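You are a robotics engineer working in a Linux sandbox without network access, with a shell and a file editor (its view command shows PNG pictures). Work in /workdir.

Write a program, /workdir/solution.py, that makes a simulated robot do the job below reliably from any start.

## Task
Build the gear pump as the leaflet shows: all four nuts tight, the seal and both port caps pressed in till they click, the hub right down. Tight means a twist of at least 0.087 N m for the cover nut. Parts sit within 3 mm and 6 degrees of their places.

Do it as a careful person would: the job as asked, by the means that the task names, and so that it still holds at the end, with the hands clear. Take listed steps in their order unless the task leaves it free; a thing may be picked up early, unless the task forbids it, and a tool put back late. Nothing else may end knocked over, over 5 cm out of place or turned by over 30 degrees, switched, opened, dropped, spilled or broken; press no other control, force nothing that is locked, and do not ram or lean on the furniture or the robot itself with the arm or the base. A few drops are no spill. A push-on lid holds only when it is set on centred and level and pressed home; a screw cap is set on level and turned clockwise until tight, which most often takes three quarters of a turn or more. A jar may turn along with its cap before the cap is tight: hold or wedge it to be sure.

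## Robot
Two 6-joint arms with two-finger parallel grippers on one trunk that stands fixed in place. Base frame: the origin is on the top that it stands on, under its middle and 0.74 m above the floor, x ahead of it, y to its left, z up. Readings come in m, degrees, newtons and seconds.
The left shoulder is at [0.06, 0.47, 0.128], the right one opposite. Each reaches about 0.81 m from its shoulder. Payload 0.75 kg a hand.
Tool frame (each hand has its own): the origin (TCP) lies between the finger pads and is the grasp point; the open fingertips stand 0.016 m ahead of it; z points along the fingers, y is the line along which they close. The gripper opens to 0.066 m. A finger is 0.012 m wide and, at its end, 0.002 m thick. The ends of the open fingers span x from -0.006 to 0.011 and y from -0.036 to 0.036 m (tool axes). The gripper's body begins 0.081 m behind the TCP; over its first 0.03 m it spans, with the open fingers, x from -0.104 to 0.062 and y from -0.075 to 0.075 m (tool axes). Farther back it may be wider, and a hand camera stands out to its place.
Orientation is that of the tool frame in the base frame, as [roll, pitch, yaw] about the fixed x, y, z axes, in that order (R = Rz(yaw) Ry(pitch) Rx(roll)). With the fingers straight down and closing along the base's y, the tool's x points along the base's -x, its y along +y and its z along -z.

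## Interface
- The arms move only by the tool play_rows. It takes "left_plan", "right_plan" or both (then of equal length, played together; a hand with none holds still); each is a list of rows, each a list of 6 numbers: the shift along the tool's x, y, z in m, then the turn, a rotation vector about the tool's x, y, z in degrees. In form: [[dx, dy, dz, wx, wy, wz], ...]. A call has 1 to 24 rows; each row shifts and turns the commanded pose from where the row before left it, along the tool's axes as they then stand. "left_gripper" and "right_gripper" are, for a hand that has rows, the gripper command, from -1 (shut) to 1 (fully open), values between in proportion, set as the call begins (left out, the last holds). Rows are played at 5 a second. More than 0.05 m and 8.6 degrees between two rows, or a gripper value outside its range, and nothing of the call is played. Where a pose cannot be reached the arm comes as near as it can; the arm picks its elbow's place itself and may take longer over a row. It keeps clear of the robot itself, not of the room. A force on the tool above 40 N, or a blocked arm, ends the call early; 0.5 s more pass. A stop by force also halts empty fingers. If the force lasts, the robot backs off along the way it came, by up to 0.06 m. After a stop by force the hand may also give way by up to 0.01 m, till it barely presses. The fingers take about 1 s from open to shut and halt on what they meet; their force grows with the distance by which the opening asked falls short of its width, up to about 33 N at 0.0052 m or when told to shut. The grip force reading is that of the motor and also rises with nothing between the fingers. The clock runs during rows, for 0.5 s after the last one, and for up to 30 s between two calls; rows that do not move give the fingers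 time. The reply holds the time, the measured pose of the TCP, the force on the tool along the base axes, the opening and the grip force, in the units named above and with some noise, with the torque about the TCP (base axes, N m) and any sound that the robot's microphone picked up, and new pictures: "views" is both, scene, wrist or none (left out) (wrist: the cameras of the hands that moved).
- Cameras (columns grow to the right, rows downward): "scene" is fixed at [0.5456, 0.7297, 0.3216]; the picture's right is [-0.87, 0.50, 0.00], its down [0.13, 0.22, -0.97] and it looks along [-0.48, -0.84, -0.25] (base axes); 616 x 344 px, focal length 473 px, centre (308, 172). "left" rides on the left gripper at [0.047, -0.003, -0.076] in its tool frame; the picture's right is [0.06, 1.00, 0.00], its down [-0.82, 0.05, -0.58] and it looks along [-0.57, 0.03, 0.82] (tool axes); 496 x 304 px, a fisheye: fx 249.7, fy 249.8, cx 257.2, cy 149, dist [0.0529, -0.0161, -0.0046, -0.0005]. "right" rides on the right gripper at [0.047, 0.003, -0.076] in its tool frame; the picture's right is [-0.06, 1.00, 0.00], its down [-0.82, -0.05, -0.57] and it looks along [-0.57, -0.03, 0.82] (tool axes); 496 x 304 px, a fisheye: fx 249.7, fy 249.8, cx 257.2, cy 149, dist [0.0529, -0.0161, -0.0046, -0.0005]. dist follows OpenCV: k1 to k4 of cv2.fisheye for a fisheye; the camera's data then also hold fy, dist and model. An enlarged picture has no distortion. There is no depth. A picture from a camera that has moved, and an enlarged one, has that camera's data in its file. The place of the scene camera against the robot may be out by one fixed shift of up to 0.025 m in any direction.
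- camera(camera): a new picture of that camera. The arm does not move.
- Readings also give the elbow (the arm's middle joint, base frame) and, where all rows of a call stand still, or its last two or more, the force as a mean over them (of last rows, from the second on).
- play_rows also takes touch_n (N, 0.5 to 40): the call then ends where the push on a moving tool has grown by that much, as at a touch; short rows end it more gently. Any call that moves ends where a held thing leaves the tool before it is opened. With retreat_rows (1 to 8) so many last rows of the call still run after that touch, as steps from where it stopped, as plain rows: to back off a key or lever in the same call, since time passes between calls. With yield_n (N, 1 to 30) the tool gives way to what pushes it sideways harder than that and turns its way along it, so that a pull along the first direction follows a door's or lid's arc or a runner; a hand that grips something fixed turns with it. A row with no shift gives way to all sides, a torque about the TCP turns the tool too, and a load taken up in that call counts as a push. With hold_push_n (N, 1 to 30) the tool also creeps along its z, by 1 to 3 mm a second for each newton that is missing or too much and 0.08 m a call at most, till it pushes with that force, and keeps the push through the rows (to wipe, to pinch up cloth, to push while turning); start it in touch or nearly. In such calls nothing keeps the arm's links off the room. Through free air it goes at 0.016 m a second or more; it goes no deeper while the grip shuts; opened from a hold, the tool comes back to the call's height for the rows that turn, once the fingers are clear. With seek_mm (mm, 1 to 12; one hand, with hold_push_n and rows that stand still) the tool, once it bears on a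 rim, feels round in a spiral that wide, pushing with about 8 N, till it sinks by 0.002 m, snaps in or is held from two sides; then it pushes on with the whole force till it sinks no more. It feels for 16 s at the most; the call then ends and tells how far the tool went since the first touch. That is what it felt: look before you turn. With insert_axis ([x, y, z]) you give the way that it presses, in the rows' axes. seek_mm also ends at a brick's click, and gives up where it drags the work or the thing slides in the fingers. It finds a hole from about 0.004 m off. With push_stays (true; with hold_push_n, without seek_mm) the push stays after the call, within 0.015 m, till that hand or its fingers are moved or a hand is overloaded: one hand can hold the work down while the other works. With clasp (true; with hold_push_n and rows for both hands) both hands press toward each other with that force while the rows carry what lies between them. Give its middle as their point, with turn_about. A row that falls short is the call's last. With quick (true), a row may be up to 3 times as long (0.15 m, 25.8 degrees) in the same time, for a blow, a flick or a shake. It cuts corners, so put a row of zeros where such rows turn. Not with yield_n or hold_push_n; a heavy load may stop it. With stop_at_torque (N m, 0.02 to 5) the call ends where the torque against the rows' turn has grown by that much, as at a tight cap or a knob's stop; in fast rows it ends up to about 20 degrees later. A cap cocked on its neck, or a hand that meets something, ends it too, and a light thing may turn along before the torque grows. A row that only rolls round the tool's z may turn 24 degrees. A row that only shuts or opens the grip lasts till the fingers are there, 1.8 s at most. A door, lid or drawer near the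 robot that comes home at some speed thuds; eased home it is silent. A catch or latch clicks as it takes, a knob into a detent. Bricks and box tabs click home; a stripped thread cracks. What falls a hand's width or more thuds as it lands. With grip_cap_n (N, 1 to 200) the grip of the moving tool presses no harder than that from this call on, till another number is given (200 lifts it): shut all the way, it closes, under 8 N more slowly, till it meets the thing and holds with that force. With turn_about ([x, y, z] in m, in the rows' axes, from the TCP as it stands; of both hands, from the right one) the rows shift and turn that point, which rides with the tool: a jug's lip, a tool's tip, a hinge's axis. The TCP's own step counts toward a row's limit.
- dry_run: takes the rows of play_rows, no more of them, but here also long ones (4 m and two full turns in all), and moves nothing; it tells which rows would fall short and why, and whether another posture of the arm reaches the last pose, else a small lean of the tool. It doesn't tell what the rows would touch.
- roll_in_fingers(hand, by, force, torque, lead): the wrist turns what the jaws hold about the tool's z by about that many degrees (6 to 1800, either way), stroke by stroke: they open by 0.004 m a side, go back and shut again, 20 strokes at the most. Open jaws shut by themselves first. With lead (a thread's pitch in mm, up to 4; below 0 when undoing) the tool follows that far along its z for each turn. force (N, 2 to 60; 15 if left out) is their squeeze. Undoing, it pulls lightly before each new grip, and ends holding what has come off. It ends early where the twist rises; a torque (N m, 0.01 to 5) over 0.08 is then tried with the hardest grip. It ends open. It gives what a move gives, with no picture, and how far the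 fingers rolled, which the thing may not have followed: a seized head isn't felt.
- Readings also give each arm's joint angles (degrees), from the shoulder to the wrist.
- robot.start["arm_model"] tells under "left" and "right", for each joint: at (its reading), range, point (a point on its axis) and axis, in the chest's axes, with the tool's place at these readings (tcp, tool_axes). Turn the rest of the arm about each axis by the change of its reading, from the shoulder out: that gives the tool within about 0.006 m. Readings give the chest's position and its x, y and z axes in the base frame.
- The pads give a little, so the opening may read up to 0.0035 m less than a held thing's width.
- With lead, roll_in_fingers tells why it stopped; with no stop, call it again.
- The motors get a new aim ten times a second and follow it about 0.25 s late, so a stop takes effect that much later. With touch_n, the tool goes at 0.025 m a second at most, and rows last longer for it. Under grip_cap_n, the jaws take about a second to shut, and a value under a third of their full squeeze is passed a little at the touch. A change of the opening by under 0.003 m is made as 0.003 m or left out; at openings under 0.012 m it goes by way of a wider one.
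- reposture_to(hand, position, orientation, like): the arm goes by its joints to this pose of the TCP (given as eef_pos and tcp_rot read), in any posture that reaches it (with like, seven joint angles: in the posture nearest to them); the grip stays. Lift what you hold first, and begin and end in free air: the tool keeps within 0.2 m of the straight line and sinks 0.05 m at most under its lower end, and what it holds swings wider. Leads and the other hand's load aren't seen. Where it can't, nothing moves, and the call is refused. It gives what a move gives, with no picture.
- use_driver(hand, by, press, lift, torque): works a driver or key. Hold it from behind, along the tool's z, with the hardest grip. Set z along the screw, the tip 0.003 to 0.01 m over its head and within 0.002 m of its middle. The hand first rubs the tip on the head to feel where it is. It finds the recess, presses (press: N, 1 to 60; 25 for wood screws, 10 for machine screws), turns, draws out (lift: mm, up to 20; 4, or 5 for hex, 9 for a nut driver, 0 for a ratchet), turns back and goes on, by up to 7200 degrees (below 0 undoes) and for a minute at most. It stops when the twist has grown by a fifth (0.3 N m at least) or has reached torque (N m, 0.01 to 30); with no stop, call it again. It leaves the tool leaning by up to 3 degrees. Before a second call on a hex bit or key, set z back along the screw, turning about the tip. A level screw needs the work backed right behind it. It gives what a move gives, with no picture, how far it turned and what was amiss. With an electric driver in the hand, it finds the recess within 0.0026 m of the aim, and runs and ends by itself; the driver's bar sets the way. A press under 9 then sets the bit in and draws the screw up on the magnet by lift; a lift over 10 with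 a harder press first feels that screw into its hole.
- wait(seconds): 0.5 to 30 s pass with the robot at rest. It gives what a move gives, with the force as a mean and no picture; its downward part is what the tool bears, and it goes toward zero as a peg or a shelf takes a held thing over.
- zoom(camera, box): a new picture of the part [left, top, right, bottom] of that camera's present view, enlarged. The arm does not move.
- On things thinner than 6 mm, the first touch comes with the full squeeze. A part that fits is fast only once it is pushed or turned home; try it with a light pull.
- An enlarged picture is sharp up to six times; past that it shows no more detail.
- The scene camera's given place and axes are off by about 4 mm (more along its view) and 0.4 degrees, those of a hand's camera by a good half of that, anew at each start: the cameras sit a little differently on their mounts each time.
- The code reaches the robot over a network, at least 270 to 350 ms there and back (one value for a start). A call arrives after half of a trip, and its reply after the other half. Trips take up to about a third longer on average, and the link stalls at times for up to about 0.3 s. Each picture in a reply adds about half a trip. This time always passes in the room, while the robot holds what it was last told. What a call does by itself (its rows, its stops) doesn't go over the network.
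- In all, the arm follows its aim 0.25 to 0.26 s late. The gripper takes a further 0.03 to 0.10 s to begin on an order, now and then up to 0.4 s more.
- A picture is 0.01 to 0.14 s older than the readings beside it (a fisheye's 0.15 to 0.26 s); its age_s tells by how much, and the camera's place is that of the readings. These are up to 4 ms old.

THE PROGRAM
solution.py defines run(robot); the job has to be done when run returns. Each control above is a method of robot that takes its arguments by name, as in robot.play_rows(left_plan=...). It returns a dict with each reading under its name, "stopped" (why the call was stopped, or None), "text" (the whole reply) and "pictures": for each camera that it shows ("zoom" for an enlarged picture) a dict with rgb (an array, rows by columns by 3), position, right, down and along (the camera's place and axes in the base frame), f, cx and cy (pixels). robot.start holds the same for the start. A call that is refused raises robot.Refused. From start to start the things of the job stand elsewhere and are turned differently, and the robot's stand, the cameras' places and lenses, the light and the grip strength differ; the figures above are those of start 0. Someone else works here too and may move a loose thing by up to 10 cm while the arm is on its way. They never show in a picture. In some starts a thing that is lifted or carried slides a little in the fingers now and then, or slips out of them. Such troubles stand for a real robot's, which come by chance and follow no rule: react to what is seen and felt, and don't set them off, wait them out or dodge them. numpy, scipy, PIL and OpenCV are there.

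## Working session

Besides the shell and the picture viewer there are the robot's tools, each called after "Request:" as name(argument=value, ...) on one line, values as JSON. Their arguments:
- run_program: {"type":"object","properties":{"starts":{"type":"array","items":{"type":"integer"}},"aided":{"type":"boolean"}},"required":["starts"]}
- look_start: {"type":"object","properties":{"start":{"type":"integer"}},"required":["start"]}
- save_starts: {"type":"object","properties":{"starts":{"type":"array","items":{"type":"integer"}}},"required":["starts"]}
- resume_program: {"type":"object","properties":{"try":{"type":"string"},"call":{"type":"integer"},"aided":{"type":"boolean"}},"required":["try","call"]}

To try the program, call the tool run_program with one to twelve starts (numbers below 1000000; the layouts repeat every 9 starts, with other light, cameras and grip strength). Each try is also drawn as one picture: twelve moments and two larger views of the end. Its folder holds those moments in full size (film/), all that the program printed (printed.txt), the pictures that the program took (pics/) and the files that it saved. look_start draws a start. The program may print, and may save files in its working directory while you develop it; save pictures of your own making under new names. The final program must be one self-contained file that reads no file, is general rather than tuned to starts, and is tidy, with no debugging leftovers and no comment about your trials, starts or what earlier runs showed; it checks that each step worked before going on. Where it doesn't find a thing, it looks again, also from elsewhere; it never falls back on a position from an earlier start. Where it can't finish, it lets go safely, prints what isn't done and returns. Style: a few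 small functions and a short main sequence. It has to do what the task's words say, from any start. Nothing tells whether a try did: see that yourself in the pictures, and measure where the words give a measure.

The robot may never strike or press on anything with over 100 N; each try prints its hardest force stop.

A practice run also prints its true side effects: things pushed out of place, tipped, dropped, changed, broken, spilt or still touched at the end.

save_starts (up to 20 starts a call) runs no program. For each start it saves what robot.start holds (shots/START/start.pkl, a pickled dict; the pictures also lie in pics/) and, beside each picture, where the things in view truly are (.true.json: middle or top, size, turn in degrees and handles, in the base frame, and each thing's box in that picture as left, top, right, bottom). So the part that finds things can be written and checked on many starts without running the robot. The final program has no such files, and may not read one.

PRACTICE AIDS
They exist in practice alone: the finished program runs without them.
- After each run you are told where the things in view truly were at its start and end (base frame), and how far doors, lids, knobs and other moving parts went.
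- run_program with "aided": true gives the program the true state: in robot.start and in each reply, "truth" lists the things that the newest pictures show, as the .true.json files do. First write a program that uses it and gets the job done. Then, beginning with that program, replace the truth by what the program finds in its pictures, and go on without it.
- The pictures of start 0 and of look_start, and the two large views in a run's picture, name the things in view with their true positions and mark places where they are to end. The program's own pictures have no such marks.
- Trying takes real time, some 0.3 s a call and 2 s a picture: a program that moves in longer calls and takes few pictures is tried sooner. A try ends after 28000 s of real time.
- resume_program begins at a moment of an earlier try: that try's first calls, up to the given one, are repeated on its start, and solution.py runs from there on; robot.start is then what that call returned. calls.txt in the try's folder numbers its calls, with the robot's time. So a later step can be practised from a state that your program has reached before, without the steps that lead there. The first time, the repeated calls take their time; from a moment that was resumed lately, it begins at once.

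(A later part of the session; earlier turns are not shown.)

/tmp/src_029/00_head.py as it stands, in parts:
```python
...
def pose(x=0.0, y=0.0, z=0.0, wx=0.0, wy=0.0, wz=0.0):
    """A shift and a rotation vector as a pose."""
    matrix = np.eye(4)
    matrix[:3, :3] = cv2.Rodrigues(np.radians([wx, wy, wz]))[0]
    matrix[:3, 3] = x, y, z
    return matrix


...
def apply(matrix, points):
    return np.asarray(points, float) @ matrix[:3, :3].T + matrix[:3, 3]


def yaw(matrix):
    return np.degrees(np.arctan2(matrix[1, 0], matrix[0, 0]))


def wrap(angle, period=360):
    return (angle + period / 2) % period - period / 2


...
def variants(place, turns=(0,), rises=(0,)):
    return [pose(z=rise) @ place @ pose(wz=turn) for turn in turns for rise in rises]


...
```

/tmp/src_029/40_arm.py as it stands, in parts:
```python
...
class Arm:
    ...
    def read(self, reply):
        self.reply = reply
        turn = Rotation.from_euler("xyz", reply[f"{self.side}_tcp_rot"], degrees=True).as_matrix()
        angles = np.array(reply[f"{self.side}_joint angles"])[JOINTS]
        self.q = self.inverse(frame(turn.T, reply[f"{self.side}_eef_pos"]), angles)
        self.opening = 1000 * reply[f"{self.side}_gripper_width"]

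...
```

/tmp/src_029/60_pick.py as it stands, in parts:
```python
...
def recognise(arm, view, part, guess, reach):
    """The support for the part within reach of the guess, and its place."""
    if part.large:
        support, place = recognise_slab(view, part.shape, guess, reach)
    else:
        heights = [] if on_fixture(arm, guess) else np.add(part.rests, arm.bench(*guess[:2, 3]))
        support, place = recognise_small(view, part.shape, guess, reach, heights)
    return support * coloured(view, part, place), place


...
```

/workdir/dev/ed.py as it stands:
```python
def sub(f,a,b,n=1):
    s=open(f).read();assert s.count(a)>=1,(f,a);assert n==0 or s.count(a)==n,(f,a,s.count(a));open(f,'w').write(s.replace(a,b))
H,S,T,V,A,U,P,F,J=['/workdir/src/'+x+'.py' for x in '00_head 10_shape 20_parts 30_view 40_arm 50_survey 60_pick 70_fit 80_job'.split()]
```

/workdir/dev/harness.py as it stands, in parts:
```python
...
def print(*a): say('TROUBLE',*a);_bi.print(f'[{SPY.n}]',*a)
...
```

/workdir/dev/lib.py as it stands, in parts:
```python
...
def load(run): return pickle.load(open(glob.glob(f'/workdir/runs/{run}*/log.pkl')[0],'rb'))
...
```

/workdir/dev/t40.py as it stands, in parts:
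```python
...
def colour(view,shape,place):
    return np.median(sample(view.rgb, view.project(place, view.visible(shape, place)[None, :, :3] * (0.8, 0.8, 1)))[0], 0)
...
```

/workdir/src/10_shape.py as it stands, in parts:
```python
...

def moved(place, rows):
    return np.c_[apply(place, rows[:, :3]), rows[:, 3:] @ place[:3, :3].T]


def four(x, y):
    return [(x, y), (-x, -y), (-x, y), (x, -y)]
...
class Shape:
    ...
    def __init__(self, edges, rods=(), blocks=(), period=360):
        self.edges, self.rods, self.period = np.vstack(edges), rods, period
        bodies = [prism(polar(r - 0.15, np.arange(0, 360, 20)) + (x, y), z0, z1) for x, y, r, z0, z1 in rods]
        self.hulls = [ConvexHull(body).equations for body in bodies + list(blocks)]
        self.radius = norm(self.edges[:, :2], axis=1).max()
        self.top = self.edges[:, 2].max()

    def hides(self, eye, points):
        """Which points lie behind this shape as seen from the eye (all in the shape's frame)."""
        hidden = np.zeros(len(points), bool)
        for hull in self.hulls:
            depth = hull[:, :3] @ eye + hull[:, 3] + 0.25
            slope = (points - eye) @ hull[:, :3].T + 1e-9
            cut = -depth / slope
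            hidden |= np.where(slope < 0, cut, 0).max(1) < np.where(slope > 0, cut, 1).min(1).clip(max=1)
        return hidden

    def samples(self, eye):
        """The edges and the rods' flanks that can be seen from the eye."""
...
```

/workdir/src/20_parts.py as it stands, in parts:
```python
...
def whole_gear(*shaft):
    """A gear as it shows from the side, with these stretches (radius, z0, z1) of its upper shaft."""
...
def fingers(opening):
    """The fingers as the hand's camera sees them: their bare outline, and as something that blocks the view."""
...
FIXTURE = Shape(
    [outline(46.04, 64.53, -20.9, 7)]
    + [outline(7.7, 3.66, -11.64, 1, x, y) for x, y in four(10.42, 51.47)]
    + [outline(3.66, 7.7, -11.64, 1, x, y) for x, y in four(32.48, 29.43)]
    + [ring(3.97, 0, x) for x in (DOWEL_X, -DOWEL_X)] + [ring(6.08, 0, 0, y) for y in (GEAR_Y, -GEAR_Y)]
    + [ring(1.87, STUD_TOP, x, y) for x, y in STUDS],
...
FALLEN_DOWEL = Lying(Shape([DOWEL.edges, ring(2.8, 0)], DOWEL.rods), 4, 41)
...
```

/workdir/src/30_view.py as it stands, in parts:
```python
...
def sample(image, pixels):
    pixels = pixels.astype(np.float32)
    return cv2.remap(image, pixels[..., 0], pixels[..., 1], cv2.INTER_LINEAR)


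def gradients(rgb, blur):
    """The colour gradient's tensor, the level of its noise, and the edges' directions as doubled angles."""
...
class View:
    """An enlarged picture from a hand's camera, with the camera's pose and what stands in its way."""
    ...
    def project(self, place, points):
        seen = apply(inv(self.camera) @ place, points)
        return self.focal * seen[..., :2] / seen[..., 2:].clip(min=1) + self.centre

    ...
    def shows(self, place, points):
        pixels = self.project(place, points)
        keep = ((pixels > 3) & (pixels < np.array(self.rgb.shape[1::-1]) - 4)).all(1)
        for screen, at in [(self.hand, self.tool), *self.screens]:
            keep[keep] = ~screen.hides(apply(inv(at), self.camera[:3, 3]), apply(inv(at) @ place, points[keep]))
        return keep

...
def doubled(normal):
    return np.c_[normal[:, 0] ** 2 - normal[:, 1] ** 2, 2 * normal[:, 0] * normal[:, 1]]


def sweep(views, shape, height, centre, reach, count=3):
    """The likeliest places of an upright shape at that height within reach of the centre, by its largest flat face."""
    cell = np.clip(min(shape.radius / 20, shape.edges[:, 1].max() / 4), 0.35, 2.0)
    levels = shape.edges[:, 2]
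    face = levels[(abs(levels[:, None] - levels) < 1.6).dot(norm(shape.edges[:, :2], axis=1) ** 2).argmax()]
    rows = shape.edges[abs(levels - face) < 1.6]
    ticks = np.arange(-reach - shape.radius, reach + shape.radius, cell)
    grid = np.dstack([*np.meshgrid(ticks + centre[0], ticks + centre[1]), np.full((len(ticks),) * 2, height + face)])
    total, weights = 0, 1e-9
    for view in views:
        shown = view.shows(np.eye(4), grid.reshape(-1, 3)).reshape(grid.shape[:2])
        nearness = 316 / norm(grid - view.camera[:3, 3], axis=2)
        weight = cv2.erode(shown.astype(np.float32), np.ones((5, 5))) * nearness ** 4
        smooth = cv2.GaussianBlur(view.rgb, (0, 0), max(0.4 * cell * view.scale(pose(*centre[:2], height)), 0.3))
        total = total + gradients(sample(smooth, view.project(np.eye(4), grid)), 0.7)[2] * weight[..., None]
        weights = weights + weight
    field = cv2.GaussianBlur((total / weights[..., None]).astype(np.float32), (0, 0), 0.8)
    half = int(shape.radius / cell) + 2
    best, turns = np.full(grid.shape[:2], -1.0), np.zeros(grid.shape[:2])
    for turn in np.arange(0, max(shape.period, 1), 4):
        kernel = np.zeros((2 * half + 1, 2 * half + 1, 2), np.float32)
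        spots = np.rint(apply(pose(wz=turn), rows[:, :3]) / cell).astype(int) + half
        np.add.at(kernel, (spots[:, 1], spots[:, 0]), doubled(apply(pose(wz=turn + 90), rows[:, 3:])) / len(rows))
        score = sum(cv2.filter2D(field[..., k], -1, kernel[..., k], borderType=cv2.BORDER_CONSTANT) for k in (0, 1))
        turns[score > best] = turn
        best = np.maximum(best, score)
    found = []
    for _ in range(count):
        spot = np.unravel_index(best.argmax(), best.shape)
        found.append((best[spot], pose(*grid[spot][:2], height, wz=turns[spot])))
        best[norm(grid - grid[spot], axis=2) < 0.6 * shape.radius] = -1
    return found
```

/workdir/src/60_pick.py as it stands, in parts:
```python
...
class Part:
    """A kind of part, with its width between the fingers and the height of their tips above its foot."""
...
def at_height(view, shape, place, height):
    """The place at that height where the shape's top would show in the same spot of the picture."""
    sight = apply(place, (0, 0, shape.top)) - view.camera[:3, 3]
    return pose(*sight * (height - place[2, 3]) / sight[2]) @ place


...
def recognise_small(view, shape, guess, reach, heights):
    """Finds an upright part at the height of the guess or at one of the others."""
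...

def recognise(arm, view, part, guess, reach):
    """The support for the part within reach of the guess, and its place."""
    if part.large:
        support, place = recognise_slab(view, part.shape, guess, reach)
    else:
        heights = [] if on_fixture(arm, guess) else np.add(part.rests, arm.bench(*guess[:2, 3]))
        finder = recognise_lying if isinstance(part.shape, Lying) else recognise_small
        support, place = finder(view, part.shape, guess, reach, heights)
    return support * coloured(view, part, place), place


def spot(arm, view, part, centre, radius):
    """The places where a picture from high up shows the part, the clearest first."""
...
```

View /tmp/a.png

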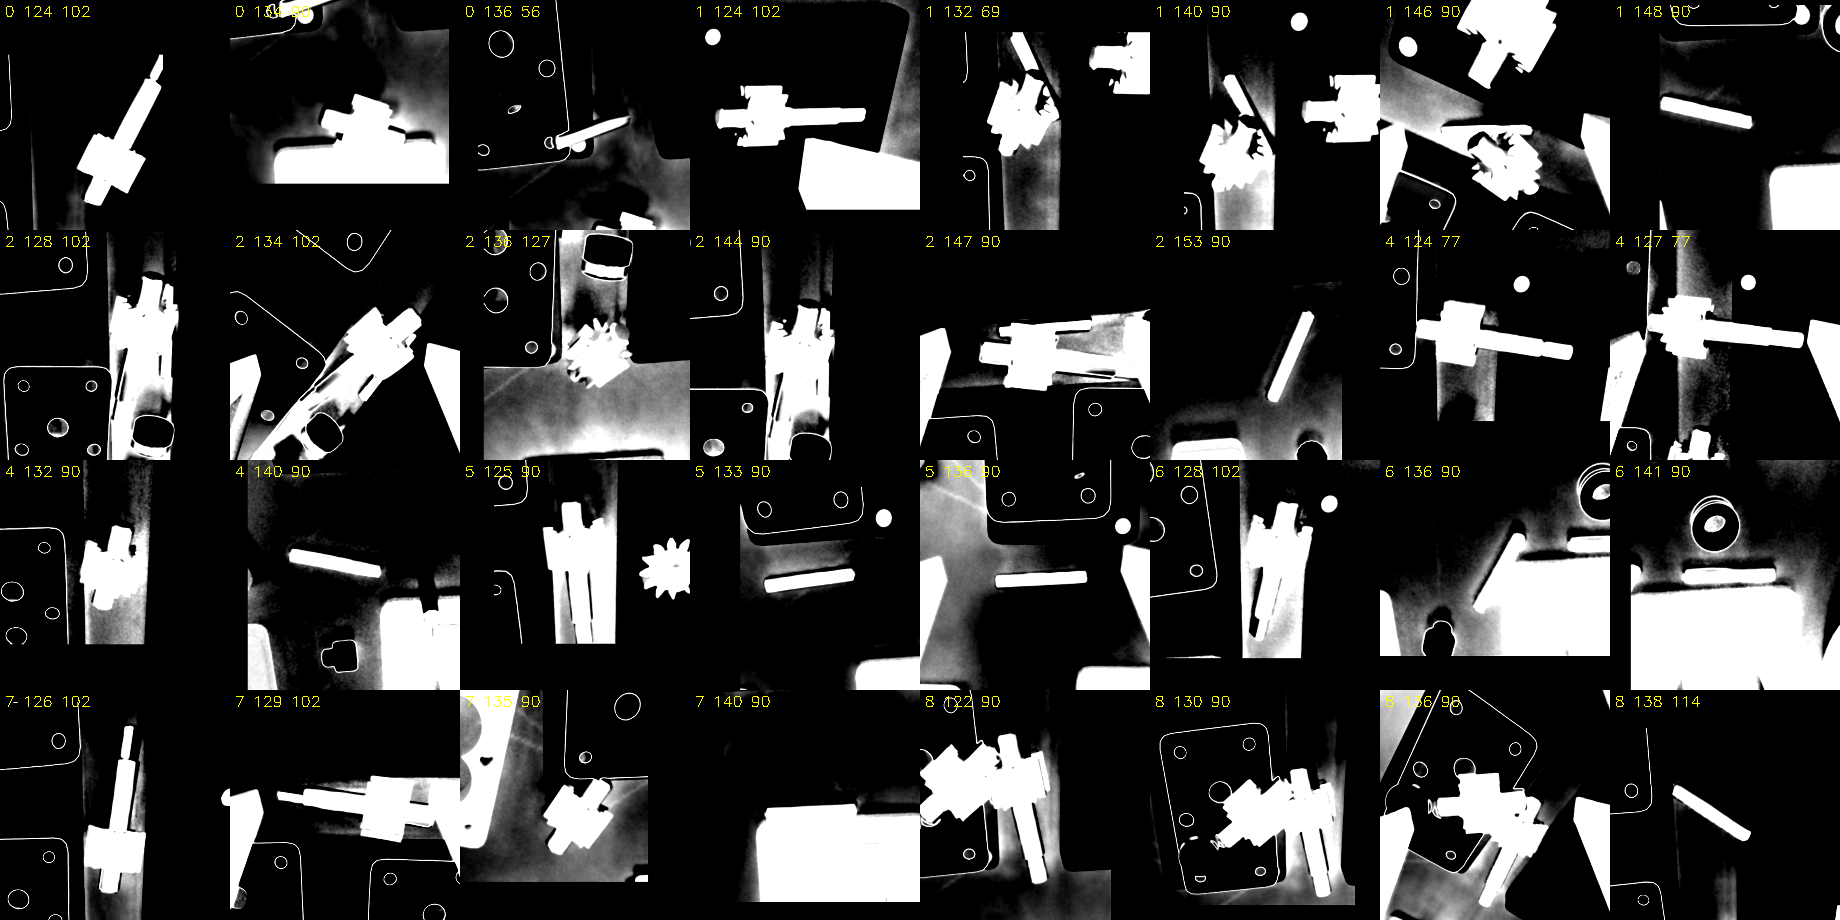

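```bash
cd /workdir/dev && cp /tmp/src_029/10_shape.py ../src/10_shape.py && cp /tmp/src_029/30_view.py ../src/30_view.py && cp /tmp/src_029/60_pick.py ../src/60_pick.py && python3 - <<'E'
from ed import *
import re
s=open(T).read()
s=re.sub(r'def whole_gear.*?\n\n\n','',s,flags=re.S,count=1)
s=re.sub(r'FALLEN_DOWEL = .*\nFALLEN_IDLER = .*\nFALLEN_DRIVE = .*\n','''FALLEN_DOWEL = Steel(4, [(4, -24, 24)], 180)
FALLEN_IDLER = Steel(14.5, [(6, -23, 23), (14.5, -10, 10)], 180)
FALLEN_DRIVE = Steel(12, [(6, -58, 8), (5, 8, 23), (14.5, -45, -25)], 360)
''',s)
open(T,'w').write(s)
sub(S,'''def moved(place, rows):
    return np.c_[apply(place, rows[:, :3]), rows[:, 3:] @ place[:3, :3].T]


''','')
sub(S,'''        self.top = self.edges[:, 2].max()
''','''        self.top = self.edges[:, 2].max()
        levels = self.edges[:, 2]
        self.face = levels[(abs(levels[:, None] - levels) < 1.6).dot(norm(self.edges[:, :2], axis=1) ** 2).argmax()]
        self.cell = np.clip(self.radius / 20, 0.35, 2.0)

    def features(self, rgb):
        return gradients(rgb, 0.7)[2]

    def template(self, turn):
        """The points of the largest flat face, turned that far, and the features to be expected there."""
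        rows = self.edges[abs(self.edges[:, 2] - self.face) < 1.6]
        return apply(pose(wz=turn), rows[:, :3]), doubled(apply(pose(wz=turn + 90), rows[:, 3:])) / len(rows)
''')
s=open(S).read().rstrip('\n')+'''


class Steel:
    """A bright part on its side: a grey patch on the coloured bench, made of stretches (radius, x0, x1) along x."""

    def __init__(self, axis_height, stretches, period):
        x, y = np.mgrid[-65:65, -20:20].reshape(2, -1) + 0.5
        depth = np.max([np.minimum(0.85 * r - abs(y), np.minimum(x - x0, x1 - x)) for r, x0, x1 in stretches], 0)
        self.points, self.inside = np.c_[x, y, 0 * x + axis_height][depth > -3], depth[depth > -3] > 0
        self.radius, self.top = norm(self.points[:, :2], axis=1).max(), axis_height + max(stretches)[0]
        self.face, self.cell, self.period = axis_height, 1.0, period

    def features(self, rgb):
        """From 0.5 for grey to -0.5 for a colour."""
        red, green, blue = np.log(rgb.astype(np.float32) + 2).transpose(2, 0, 1)
        return ((0.45 - abs(green - red) - abs(blue - red)) / 0.4).clip(-0.5, 0.5)[..., None]

    def template(self, turn):
        weights = np.where(self.inside, 1 / self.inside.sum(), -1 / (~self.inside).sum())
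        return apply(pose(wz=turn), self.points), weights[:, None]


'''
open(S,'w').write(s)
sub(V,'''    """The likeliest places of an upright shape at that height within reach of the centre, by its largest flat face."""
    cell = np.clip(shape.radius / 20, 0.35, 2.0)
    levels = shape.edges[:, 2]
    face = levels[(abs(levels[:, None] - levels) < 1.6).dot(norm(shape.edges[:, :2], axis=1) ** 2).argmax()]
    rows = shape.edges[abs(levels - face) < 1.6]
''','''    """The likeliest places of a shape that rests level at that height, within reach of the centre."""
    cell = shape.cell
''')
sub(V,"np.full((len(ticks),) * 2, height + face)","np.full((len(ticks),) * 2, height + shape.face)")
sub(V,"total = total + gradients(sample(smooth, view.project(np.eye(4), grid)), 0.7)[2] * weight[..., None]","total = total + shape.features(sample(smooth, view.project(np.eye(4), grid))) * weight[..., None]")
sub(V,'''    field = cv2.GaussianBlur((total / weights[..., None]).astype(np.float32), (0, 0), 0.8)
''','''    layers = [cv2.GaussianBlur(layer, (0, 0), 0.8) for layer in np.float32(total.transpose(2, 0, 1) / weights)]
''')
sub(V,'''        kernel = np.zeros((2 * half + 1, 2 * half + 1, 2), np.float32)
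        spots = np.rint(apply(pose(wz=turn), rows[:, :3]) / cell).astype(int) + half
        np.add.at(kernel, (spots[:, 1], spots[:, 0]), doubled(apply(pose(wz=turn + 90), rows[:, 3:])) / len(rows))
        score = sum(cv2.filter2D(field[..., k], -1, kernel[..., k], borderType=cv2.BORDER_CONSTANT) for k in (0, 1))
''','''        points, values = shape.template(turn)
        kernel = np.zeros((2 * half + 1, 2 * half + 1, len(layers)), np.float32)
        np.add.at(kernel, tuple(np.rint(points.T[1::-1] / cell).astype(int) + half), values)
        score = sum(cv2.filter2D(layer, -1, kernel[..., k], borderType=cv2.BORDER_CONSTANT)
                    for k, layer in enumerate(layers))
''')
sub(P,'''def recognise(arm, view, part, guess, reach):
''','''def recognise_steel(view, shape, guess, reach, heights):
    """Finds a part that lies at one of these heights. Its support is how much greyer it is than its surroundings."""
    found = []
    for height in [guess[2, 3], *heights]:
        _, place = sweep([view], shape, height, at_height(view, shape, guess, height)[:2, 3], reach, 1)[0]
        grey = shape.features(sample(view.rgb, view.project(place, shape.points[None])))[0, :, 0]
        shown = view.shows(place, shape.points)
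        inside, outside = (grey[shown & side].sum() / max((shown & side).sum(), 0.7 * side.sum())
                           for side in (shape.inside, ~shape.inside))
        ways = variants(place, range(0, 360, shape.period))
        found.append((inside - outside, max(ways, key=lambda way: way[:3, 0] @ guess[:3, 0])))
    return max(found, key=first)


def recognise(arm, view, part, guess, reach):
''')
sub(P,'''        support, place = recognise_small(view, part.shape, guess, reach, heights)
''','''        finder = recognise_steel if isinstance(part.shape, Steel) else recognise_small
        support, place = finder(view, part.shape, guess, reach, heights)
''')
E
cat > t57.py <<'E'
from lib import *
class Fake:
    places={FIXTURE:pose(113,15,30)}
    def bench(s,x,y): return 0
K={'dowel pin':(Part('d',FALLEN_DOWEL,8,1.5,0.3,rests=(0,16)),0),'idler gear':(Part('i',FALLEN_IDLER,12,11,0.3,rests=(0,16)),0),'drive gear':(Part('g',FALLEN_DRIVE,12,11,0.3,rests=(0,16)),40.5-58)}
D=pickle.load(open('/tmp/fallen.pkl','rb'));ims=[]
for a,pic,q,cam,tool,n,c in D:
    v=View(pic,q,fingers(66)[1],[]);v.camera,v.tool=cam,tool;part,mid=K[c['name']];C=np.array(c['centre'])*1000
    t=time.time();S=part.shape
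    if tool[2,3]>200:
        ray=cam[:3,2];centre=(cam[:3,3]-ray*cam[2,3]/ray[2])[:2]
        P=spot(Fake(),v,part,centre,75);R=[recognise_steel(v,S,p,2,[]) for p in P];print()
    else: R=[recognise(Fake(),v,part,pose(*C[:2]),15)]
    print(a,n,c['name'][:5],c['tilt'],'%.1fs'%(time.time()-t),*[f"| {s:.2f} {np.round(apply(p,(mid,0,S.face))-C).astype(int).tolist()} {wrap(yaw(p)-c['yaw']-90,180):.0f}" for s,p in R[:3]],end='  ##  ')
E
python3 t57.py
```

```text
0 124 drive 102 4.2s | 0.66 [-7, 10, -1] -9 | 0.62 [-7, 10, -1] -9  ##  0 128 drive 102 0.5s | 0.68 [-7, 7, -1] -13  ##  0 131 drive 102 0.5s | 0.61 [-7, 8, -1] -9  ##  
0 134 idler 90 0.9s | 0.47 [-9, -4, 16] 20 | 0.31 [-37, 21, 16] -16  ##  
0 136 dowel 56 1.0s | 0.38 [-40, 74, -12] -29  ##  0 139 dowel 56 0.1s | 0.70 [-4, 13, -12] 15  ##  
1 124 drive 102 4.0s | 0.62 [3, 1, -1] 12  ##  1 127 drive 102 0.5s | 0.66 [8, -2, -1] 4  ##  1 130 drive 102 0.5s | 0.61 [8, 1, -1] 12  ##  
1 132 idler 69 1.0s | 0.32 [-5, 74, 12] -18 | 0.30 [-6, 83, -4] -18  ##  1 135 idler 69 0.1s | 0.60 [9, 1, 12] -42  ##  1 138 idler 69 0.1s | 0.56 [7, 3, 12] 82  ##  
1 140 dowel 90 1.1s | 0.37 [0, 36, 0] -25 | 0.37 [27, 22, 16] -25 | 0.35 [-51, -10, 16] 35  ##  1 143 dowel 90 0.1s | 0.55 [9, -1, 0] -1  ##  1 146 dowel 90 0.1s | 0.54 [9, 0, 0] -1  ##  
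1 148 dowel 90 1.0s | 0.67 [46, 72, 0] -76 | 0.64 [41, 63, 16] -76 | 0.40 [-45, 33, 0] 16  ##  1 151 dowel 90 0.1s | 0.84 [9, -1, 0] 0  ##  
2 128 drive 102 4.5s | 0.37 [-3, 52, -1] 41 | 0.40 [-24, 5, -1] 61 | 0.40 [-2, 42, 15] 41  ##  2 131 drive 102 0.5s | 0.56 [-10, 8, 15] 41  ##  2 134 drive 102 0.5s | 0.42 [-8, 7, 15] 37  ##  
2 136 idler 127 1.1s | 0.29 [-20, 55, -4] -5 | 0.29 [-18, 47, 12] -5 | 0.30 [-57, 51, 12] 87  ##  2 139 idler 127 0.1s | 0.55 [-10, 8, 12] 67  ##  2 142 idler 127 0.1s | 0.45 [-9, 5, -4] 63  ##  
2 144 dowel 90 1.1s | 0.49 [-10, 17, 0] -2 | 0.43 [11, 65, 16] 82 | 0.43 [-11, 20, 0] 2  ##  2 147 dowel 90 0.1s | 0.50 [-9, 5, 0] 2  ##  2 150 dowel 90 0.1s | 0.49 [-10, 9, 16] 2  ##  
2 153 dowel 90 0.7s | 0.41 [33, 53, 0] -66  ##  2 156 dowel 90 0.1s | 0.84 [-13, 8, 0] 2  ##  
4 124 drive 77 4.0s | 0.71 [2, -5, 7] -14  ##  4 127 drive 77 0.5s | 0.70 [2, -7, 7] -10  ##  4 130 drive 77 0.5s | 0.71 [1, -7, 7] -14  ##  
4 132 idler 90 0.9s | 0.52 [5, -10, 16] -8  ##  4 135 idler 90 0.1s | 0.71 [3, -8, 16] 0  ##  4 138 idler 90 0.1s | 0.70 [4, -6, 16] 0  ##  
4 140 dowel 90 1.0s | 0.41 [50, 47, 0] -75 | 0.38 [-72, 19, 0] 13  ##  
5 125 drive 90 4.6s | 0.44 [6, -3, 13] -10 | 0.42 [-14, 2, 13] -2 | 0.39 [-50, -24, 13] -14  ##  5 128 drive 90 0.5s | 0.72 [-1, 1, 13] 2  ##  5 131 drive 90 0.5s | 0.66 [-4, 1, 13] 2  ##  
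5 133 dowel 90 0.9s | 0.40 [-47, 46, 16] -4 | 0.36 [-25, 67, 16] 84 | 0.34 [-67, 52, 0] -4  ##  5 136 dowel 90 0.1s | 0.96 [-3, 2, 0] 0  ##  5 139 dowel 90 0.1s | 0.89 [-3, 3, 0] 0  ##  
6 128 drive 102 4.0s | 0.47 [-11, -1, 15] 8  ##  6 131 drive 102 0.5s | 0.59 [-4, 1, 15] -8  ##  6 134 drive 102 0.5s | 0.59 [-1, 1, 15] -12  ##  
6 136 dowel 90 0.9s | 0.70 [-55, -20, 16] -63 | 0.54 [-2, -1, 0] 1  ##  6 139 dowel 90 0.1s | 0.80 [-2, 0, 0] 1  ##  
6 141 dowel 90 0.8s | 0.71 [0, -5, 16] -2 | 0.70 [-5, 1, 0] 2 | 0.56 [4, -6, 16] 2  ##  6 144 dowel 90 0.1s | 0.83 [-2, 0, 0] -2  ##  
7 126 drive 102 3.9s | 0.62 [0, 1, 15] -13 | 0.38 [5, 35, 15] -13  ##  7 129 drive 102 0.5s | 0.62 [0, 1, 15] -13  ##  7 132 drive 102 0.5s | 0.55 [-3, 2, 15] -17  ##  
7 135 idler 90 1.0s | 0.52 [1, 0, 16] 0 | 0.35 [67, 5, 0] 76 | 0.43 [91, -12, 0] 8  ##  7 138 idler 90 0.1s | 0.73 [0, 2, 16] 0  ##  
7 140 dowel 90 1.0s | 0.53 [-2, -2, 16] -1 | 0.43 [24, 26, 16] 87 | 0.31 [-44, 12, 0] -1  ##  
8 122 drive 90 4.2s | 0.59 [6, 1, 13] -2 | 0.55 [5, 7, -3] -2 | 0.59 [7, 2, 13] -2  ##  8 125 drive 90 0.5s | 0.71 [6, 4, 13] -2  ##  8 128 drive 90 0.5s | 0.58 [4, 3, 13] 2  ##  
8 130 idler 90 1.1s | 0.45 [14, 13, -20] 25 | 0.35 [-11, 2, -4] 21 | 0.42 [-37, 46, -20] 41  ##  8 133 idler 90 0.1s | 0.64 [-23, 8, -4] 61  ##  8 136 idler 90 0.1s | 0.49 [-21, 7, -4] 61  ##  
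8 138 dowel 114 0.9s | 0.40 [-2, 81, 7] -39  ##  8 141 dowel 114 0.1s | 0.88 [8, 3, -9] 17  ##  8 144 dowel 114 0.1s | 0.72 [10, 5, -9] 13  ##  
```

```bash
cd /workdir; ls; wc -l src/*; cat build.sh; cat src/00_head* src/10_shape* src/20_parts*
```

```text
__pycache__
build.sh
dev
mont.py
pics
runs
shots
solution.py
src
start0
tr.sh
   64 src/00_head.py
  100 src/10_shape.py
  100 src/20_parts.py
  152 src/30_view.py
  266 src/40_arm.py
   74 src/50_survey.py
  290 src/60_pick.py
  156 src/70_fit.py
  108 src/80_job.py
 1310 total
#!/bin/bash
# build.sh [test.py] : dev build (with harness); build.sh final : clean build
cd /workdir
if [ "$1" = final ]; then cat src/[0-9]*.py > solution.py; else
cat src/[0-9]*.py | sed 's/^def run(robot)/def main(robot)/' > solution.py; cat dev/harness.py "$@" >> solution.py; fi
python3 -m py_compile solution.py && wc -l solution.py
"""Builds the gear pump. Lengths are in mm, angles in degrees, poses are 4 x 4 matrices."""
from dataclasses import dataclass, field

import cv2
import numpy as np
from numpy.linalg import inv, norm
from scipy.spatial import ConvexHull
from scipy.spatial.transform import Rotation


class Trouble(Exception):
    """A step did not work out."""


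# ---------------------------------------------------------------- geometry

def pose(x=0.0, y=0.0, z=0.0, wx=0.0, wy=0.0, wz=0.0):
    """A shift and a rotation vector as a pose."""
    matrix = np.eye(4)
    matrix[:3, :3] = cv2.Rodrigues(np.radians([wx, wy, wz]))[0]
    matrix[:3, 3] = x, y, z
    return matrix


def unpose(matrix):
    return np.r_[matrix[:3, 3], Rotation.from_matrix(matrix[:3, :3]).as_rotvec(degrees=True)]


def frame(axes, origin):
    """The pose with these (rounded) axes and this origin, which is given in metres."""
    u, _, v = np.linalg.svd(np.array(axes, float).T)
    matrix = pose(*np.multiply(origin, 1000))
    matrix[:3, :3] = u @ v
    return matrix


def apply(matrix, points):
    return np.asarray(points, float) @ matrix[:3, :3].T + matrix[:3, 3]


def yaw(matrix):
    return np.degrees(np.arctan2(matrix[1, 0], matrix[0, 0]))


def wrap(angle, period=360):
    return (angle + period / 2) % period - period / 2


def polar(radius, angle):
    return np.stack([radius * np.cos(np.radians(angle)), radius * np.sin(np.radians(angle))], -1)


def level(matrix):
    return pose(*matrix[:3, 3], wz=yaw(matrix))


def variants(place, turns=(0,), rises=(0,)):
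    return [pose(z=rise) @ place @ pose(wz=turn) for turn in turns for rise in rises]


def first(items):
    return items[0]


# ---------------------------------------------------------------- shapes

def line(a, b, step=2.0):
    """Samples of a straight edge: rows of a point and the edge's direction there."""
    a, b = np.array(a, float), np.array(b, float)
    count = int(np.clip(norm(b - a) / step, 2, 24))
    share = (np.arange(count)[:, None] + 0.5) / count
    return np.c_[a + (b - a) * share, np.tile((b - a) / norm(b - a), (count, 1))]


def ring(radius, z, x=0.0, y=0.0, arc=(0, 360)):
    count = int(np.clip(4 * radius, 16, 48) * (arc[1] - arc[0]) / 360)
    angle = arc[0] + (arc[1] - arc[0]) * (np.arange(count) + 0.5) / count
    return np.c_[polar(radius, angle) + (x, y), np.full(count, z), polar(1, angle + 90), np.zeros(count)]


def path(corners, z, step=2.0):
    return np.vstack([line((*a, z), (*b, z), step) for a, b in zip(corners, corners[1:])])


def outline(hx, hy, z, corner, x=0.0, y=0.0):
    """The four sides of a rectangle, without its rounded corners."""
    sides = [line((x + s * hx, y - hy + corner, z), (x + s * hx, y + hy - corner, z), 3) for s in (1, -1)]
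    ends = [line((x - hx + corner, y + s * hy, z), (x + hx - corner, y + s * hy, z), 3) for s in (1, -1)]
    return np.vstack(sides + ends)


def four(x, y):
    return [(x, y), (-x, -y), (-x, y), (x, -y)]


def prism(corners, z0, z1):
    return np.array([(x, y, z) for x, y in corners for z in (z0, z1)])


class Shape:
    """What a camera can see of a thing: sharp edges, upright rods (x, y, radius, z0, z1) and convex blocks."""

    def __init__(self, edges, rods=(), blocks=(), period=360):
        self.edges, self.rods, self.period = np.vstack(edges), rods, period
        bodies = [prism(polar(r - 0.15, np.arange(0, 360, 20)) + (x, y), z0, z1) for x, y, r, z0, z1 in rods]
        self.hulls = [ConvexHull(body).equations for body in bodies + list(blocks)]
        self.radius = norm(self.edges[:, :2], axis=1).max()
        self.top = self.edges[:, 2].max()
        levels = self.edges[:, 2]
        self.face = levels[(abs(levels[:, None] - levels) < 1.6).dot(norm(self.edges[:, :2], axis=1) ** 2).argmax()]
        self.cell = np.clip(self.radius / 20, 0.35, 2.0)

    def features(self, rgb):
        return gradients(rgb, 0.7)[2]

    def template(self, turn):
        """The points of the largest flat face, turned that far, and the features to be expected there."""
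        rows = self.edges[abs(self.edges[:, 2] - self.face) < 1.6]
        return apply(pose(wz=turn), rows[:, :3]), doubled(apply(pose(wz=turn + 90), rows[:, 3:])) / len(rows)

    def hides(self, eye, points):
        """Which points lie behind this shape as seen from the eye (all in the shape's frame)."""
        hidden = np.zeros(len(points), bool)
        for hull in self.hulls:
            depth = hull[:, :3] @ eye + hull[:, 3] + 0.25
            slope = (points - eye) @ hull[:, :3].T + 1e-9
            cut = -depth / slope
            hidden |= np.where(slope < 0, cut, 0).max(1) < np.where(slope > 0, cut, 1).min(1).clip(max=1)
        return hidden

    def samples(self, eye):
        """The edges and the rods' flanks that can be seen from the eye."""
        rows = [self.edges]
        for x, y, radius, z0, z1 in self.rods:
            away = np.hypot(eye[0] - x, eye[1] - y)
            if away > 2 * radius:
                toward = np.degrees(np.arctan2(eye[1] - y, eye[0] - x))
                for side in (1, -1):
                    foot = polar(radius, toward + side * np.degrees(np.arccos(radius / away))) + (x, y)
                    rows.append(line((*foot, z0), (*foot, z1), 1 + (z1 - z0) / 12))
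        rows = np.vstack(rows)
        return rows[~self.hides(eye, rows[:, :3])]


class Steel:
    """A bright part on its side: a grey patch on the coloured bench, made of stretches (radius, x0, x1) along x."""

    def __init__(self, axis_height, stretches, period):
        x, y = np.mgrid[-65:65, -20:20].reshape(2, -1) + 0.5
        depth = np.max([np.minimum(0.85 * r - abs(y), np.minimum(x - x0, x1 - x)) for r, x0, x1 in stretches], 0)
        self.points, self.inside = np.c_[x, y, 0 * x + axis_height][depth > -3], depth[depth > -3] > 0
        self.radius, self.top = norm(self.points[:, :2], axis=1).max(), axis_height + max(stretches)[0]
        self.face, self.cell, self.period = axis_height, 1.0, period

    def features(self, rgb):
        """From 0.5 for grey to -0.5 for a colour."""
        red, green, blue = np.log(rgb.astype(np.float32) + 2).transpose(2, 0, 1)
        return ((0.45 - abs(green - red) - abs(blue - red)) / 0.4).clip(-0.5, 0.5)[..., None]

    def template(self, turn):
        weights = np.where(self.inside, 1 / self.inside.sum(), -1 / (~self.inside).sum())
        return apply(pose(wz=turn), self.points), weights[:, None]


# ---------------------------------------------------------------- the things of the job

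TIP, OPEN = 16.0, 66.0
STUDS = four(18, 37)
DOWEL_X, GEAR_Y, PORT_X, PORT_Y = 20.5, 13.4, 14.1, 12.7
STUD_TOP, SHAFT_TOP = 63.0, 72.0


def slab(height, holes, period=180):
    """One layer of the pump. The holes' dark edges lie at the foot of their chamfers."""
    edges = [outline(28, 47, height - 0.5, 7)] + [ring(3.4, height - 0.8, x, y) for x, y in STUDS]
    return Shape(edges + holes, blocks=[prism(four(28, 47), 0, height - 1)], period=period)


def dowel_holes(z):
    return [ring(4.25, z, x) for x in (DOWEL_X, -DOWEL_X)]


def teeth(z):
    return [line((*polar(10.2, a + s * 7.5), z - 0.5), (*polar(14.6, a + s * 1.8), z - 0.5), 1.4)
            for a in range(0, 360, 30) for s in (1, -1)]


def hub():
    jaws = [polar(np.array([7.95, 14.45, 14.45, 14.45, 7.95, 7.95]), np.array([-19, -21.5, 0, 21.5, 19, -19]) + a)
            for a in (90, 210, 330)]
    edges = [ring(14.65, 14.1), ring(5.15, 14.5), line((-2.6, 3.8, 14.1), (2.6, 3.8, 14.1), 0.6)]
    return Shape(edges + [path(jaw, 21.8, 1.1) for jaw in jaws], blocks=[prism(jaw, 15, 21) for jaw in jaws])


def fallen_nut():
    """The two upper faces of a nut that lies on its side, with its axis along x."""
    eaves = [(4.9, 7.85), (0, 10.7), (-4.9, 7.85)]
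    ends = [line((x, *a), (x, *b), 0.6) for x in (4.15, -4.15) for a, b in zip(eaves, eaves[1:])]
    return Shape(ends + [line((-4, *eave), (4, *eave), 0.6) for eave in eaves], period=180)


def tray(hx, hy, height):
    screws = [ring(4.12, height + 1, s * (hx - 8.1), -s * (hy - 8.2)) for s in (1, -1)]
    return Shape([outline(hx, hy, height, 6)] + screws, period=180)


def cap(radius):
    return Shape([ring(radius, 15.2), ring(radius, 5.1)], [(0, 0, radius, 5.1, 15.2)], period=0)


def finger(opening, side, up):
    """The corners of one finger's cross-section that far up from its tip, in the tool's frame."""
    inner, outer = opening / 2 - 0.12 + 0.105 * up, opening / 2 + 1.43 + 0.458 * up
    return np.array([(x, side * y, TIP - up) for x in (-1.46 - 0.372 * up, 8.52 + 0.194 * up) for y in (inner, outer)])


def fingers(opening):
    """The fingers as the hand's camera sees them: their bare outline, and as something that blocks the view."""
    edges, blocks = [], []
    for side in (1, -1):
        tip, waist, root = (finger(opening, side, up) for up in (0, 25, 75))
        edges += [line(tip[0], tip[2], 0.8), line(tip[0], waist[0]), line(tip[3], waist[3])]
        blocks.append(np.vstack([tip, root, root + (0, side * 30, 0)]))
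    return Shape(edges), Shape(edges, blocks=blocks)


FIXTURE = Shape(
    [outline(46.04, 64.53, -20.9, 7)]
    + [outline(7.7, 3.66, -11.64, 1, x, y) for x, y in four(10.42, 51.47)]
    + [outline(3.66, 7.7, -11.64, 1, x, y) for x, y in four(32.48, 29.43)]
    + [ring(3.97, 0, x) for x in (DOWEL_X, -DOWEL_X)] + [ring(6.08, 0, 0, y) for y in (GEAR_Y, -GEAR_Y)]
    + [ring(1.87, STUD_TOP, x, y) for x, y in STUDS],
    [(x, y, 2.86, 0, STUD_TOP - 1) for x, y in STUDS], [prism(four(28, 47), -20, -0.5)], period=180)
FIXTURE_Z = 30.0

PLATE = slab(4, dowel_holes(3.2) + [ring(6.3, 3.2, 0, y) for y in (GEAR_Y, -GEAR_Y)])
CASE = slab(20, dowel_holes(19.2) + [ring(15.6, 19.1, 0, s * GEAR_Y, (90 * s - 142, 90 * s + 142)) for s in (1, -1)])
COVER = slab(20, [ring(r, 20, -PORT_X, PORT_Y) for r in (7.3, 9.5)] + [ring(r, 20, PORT_X, PORT_Y) for r in (8.3, 10.5)]
             + [ring(11.3, 19.5, 0, -GEAR_Y)], period=360)
DOWEL = Shape([ring(2.8, 48), ring(4, 46.8), ring(4, 1.2)], [(0, 0, 4, 1.2, 46.8)], period=0)
IDLER = Shape(teeth(34) + [ring(4.9, 46), ring(6, 44.9)], [(0, 0, 6, 34, 45)], period=30)
DRIVE = Shape(teeth(34) + [ring(5, 80.3, arc=(145, 395)), line((-3, 4, 80.3), (3, 4, 80.3), 1), ring(6, 66.3)],
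              [(0, 0, 6, 34, 66), (0, 0, 5, 67, 80)])
WASHER = Shape([ring(8.32, 2.8), ring(3.14, 2.6)], period=0)
NUT = Shape([path(polar(5.6, np.arange(0, 361, 60)), 8.5, 1), ring(3.26, 8.8)], period=60)
FALLEN_NUT = fallen_nut()
FALLEN_DOWEL = Steel(4, [(4, -24, 24)], 180)
FALLEN_IDLER = Steel(14.5, [(6, -23, 23), (14.5, -10, 10)], 180)
FALLEN_DRIVE = Steel(12, [(6, -58, 8), (5, 8, 23), (14.5, -45, -25)], 360)
RED_CAP, BLUE_CAP = cap(7.82), cap(8.81)
SEAL = Shape([ring(11.04, 15.2), ring(6.33, 15.55)], [(0, 0, 11.04, 6, 15)], period=0)
HUB, HUB_FLAT = hub(), Shape([line((-2.6, 3.8, 14.1), (2.6, 3.8, 14.1), 0.3)])
SHAFT_END = Shape([line((-3, 4, 14), (3, 4, 14), 0.4), ring(5, 14, arc=(145, 395))])

GEAR_TRAY, NUT_TRAY, CAP_TRAY = tray(51.5, 94.4, 18), tray(41.9, 95, 7.3), tray(20.12, 52.3, 14)
SLOTS = {
    GEAR_TRAY: [(DOWEL, pose(-24.5, -32.25, 4)), (DOWEL, pose(-24.5, 32.25, 4)), (DRIVE, pose(24.5, -64.5, 4)),
                (IDLER, pose(24.5, 0, 4)), (SEAL, pose(24.5, 64.5, 12))],
    NUT_TRAY: [(WASHER, pose(-22, y, 16)) for y in (-69, -23, 23, 69)],
    CAP_TRAY: [(RED_CAP, pose(0, -25, 10)), (BLUE_CAP, pose(0, 25, 10))],
}
PEGS = [(22, y) for y in (-69, -23, 23, 69)]
```

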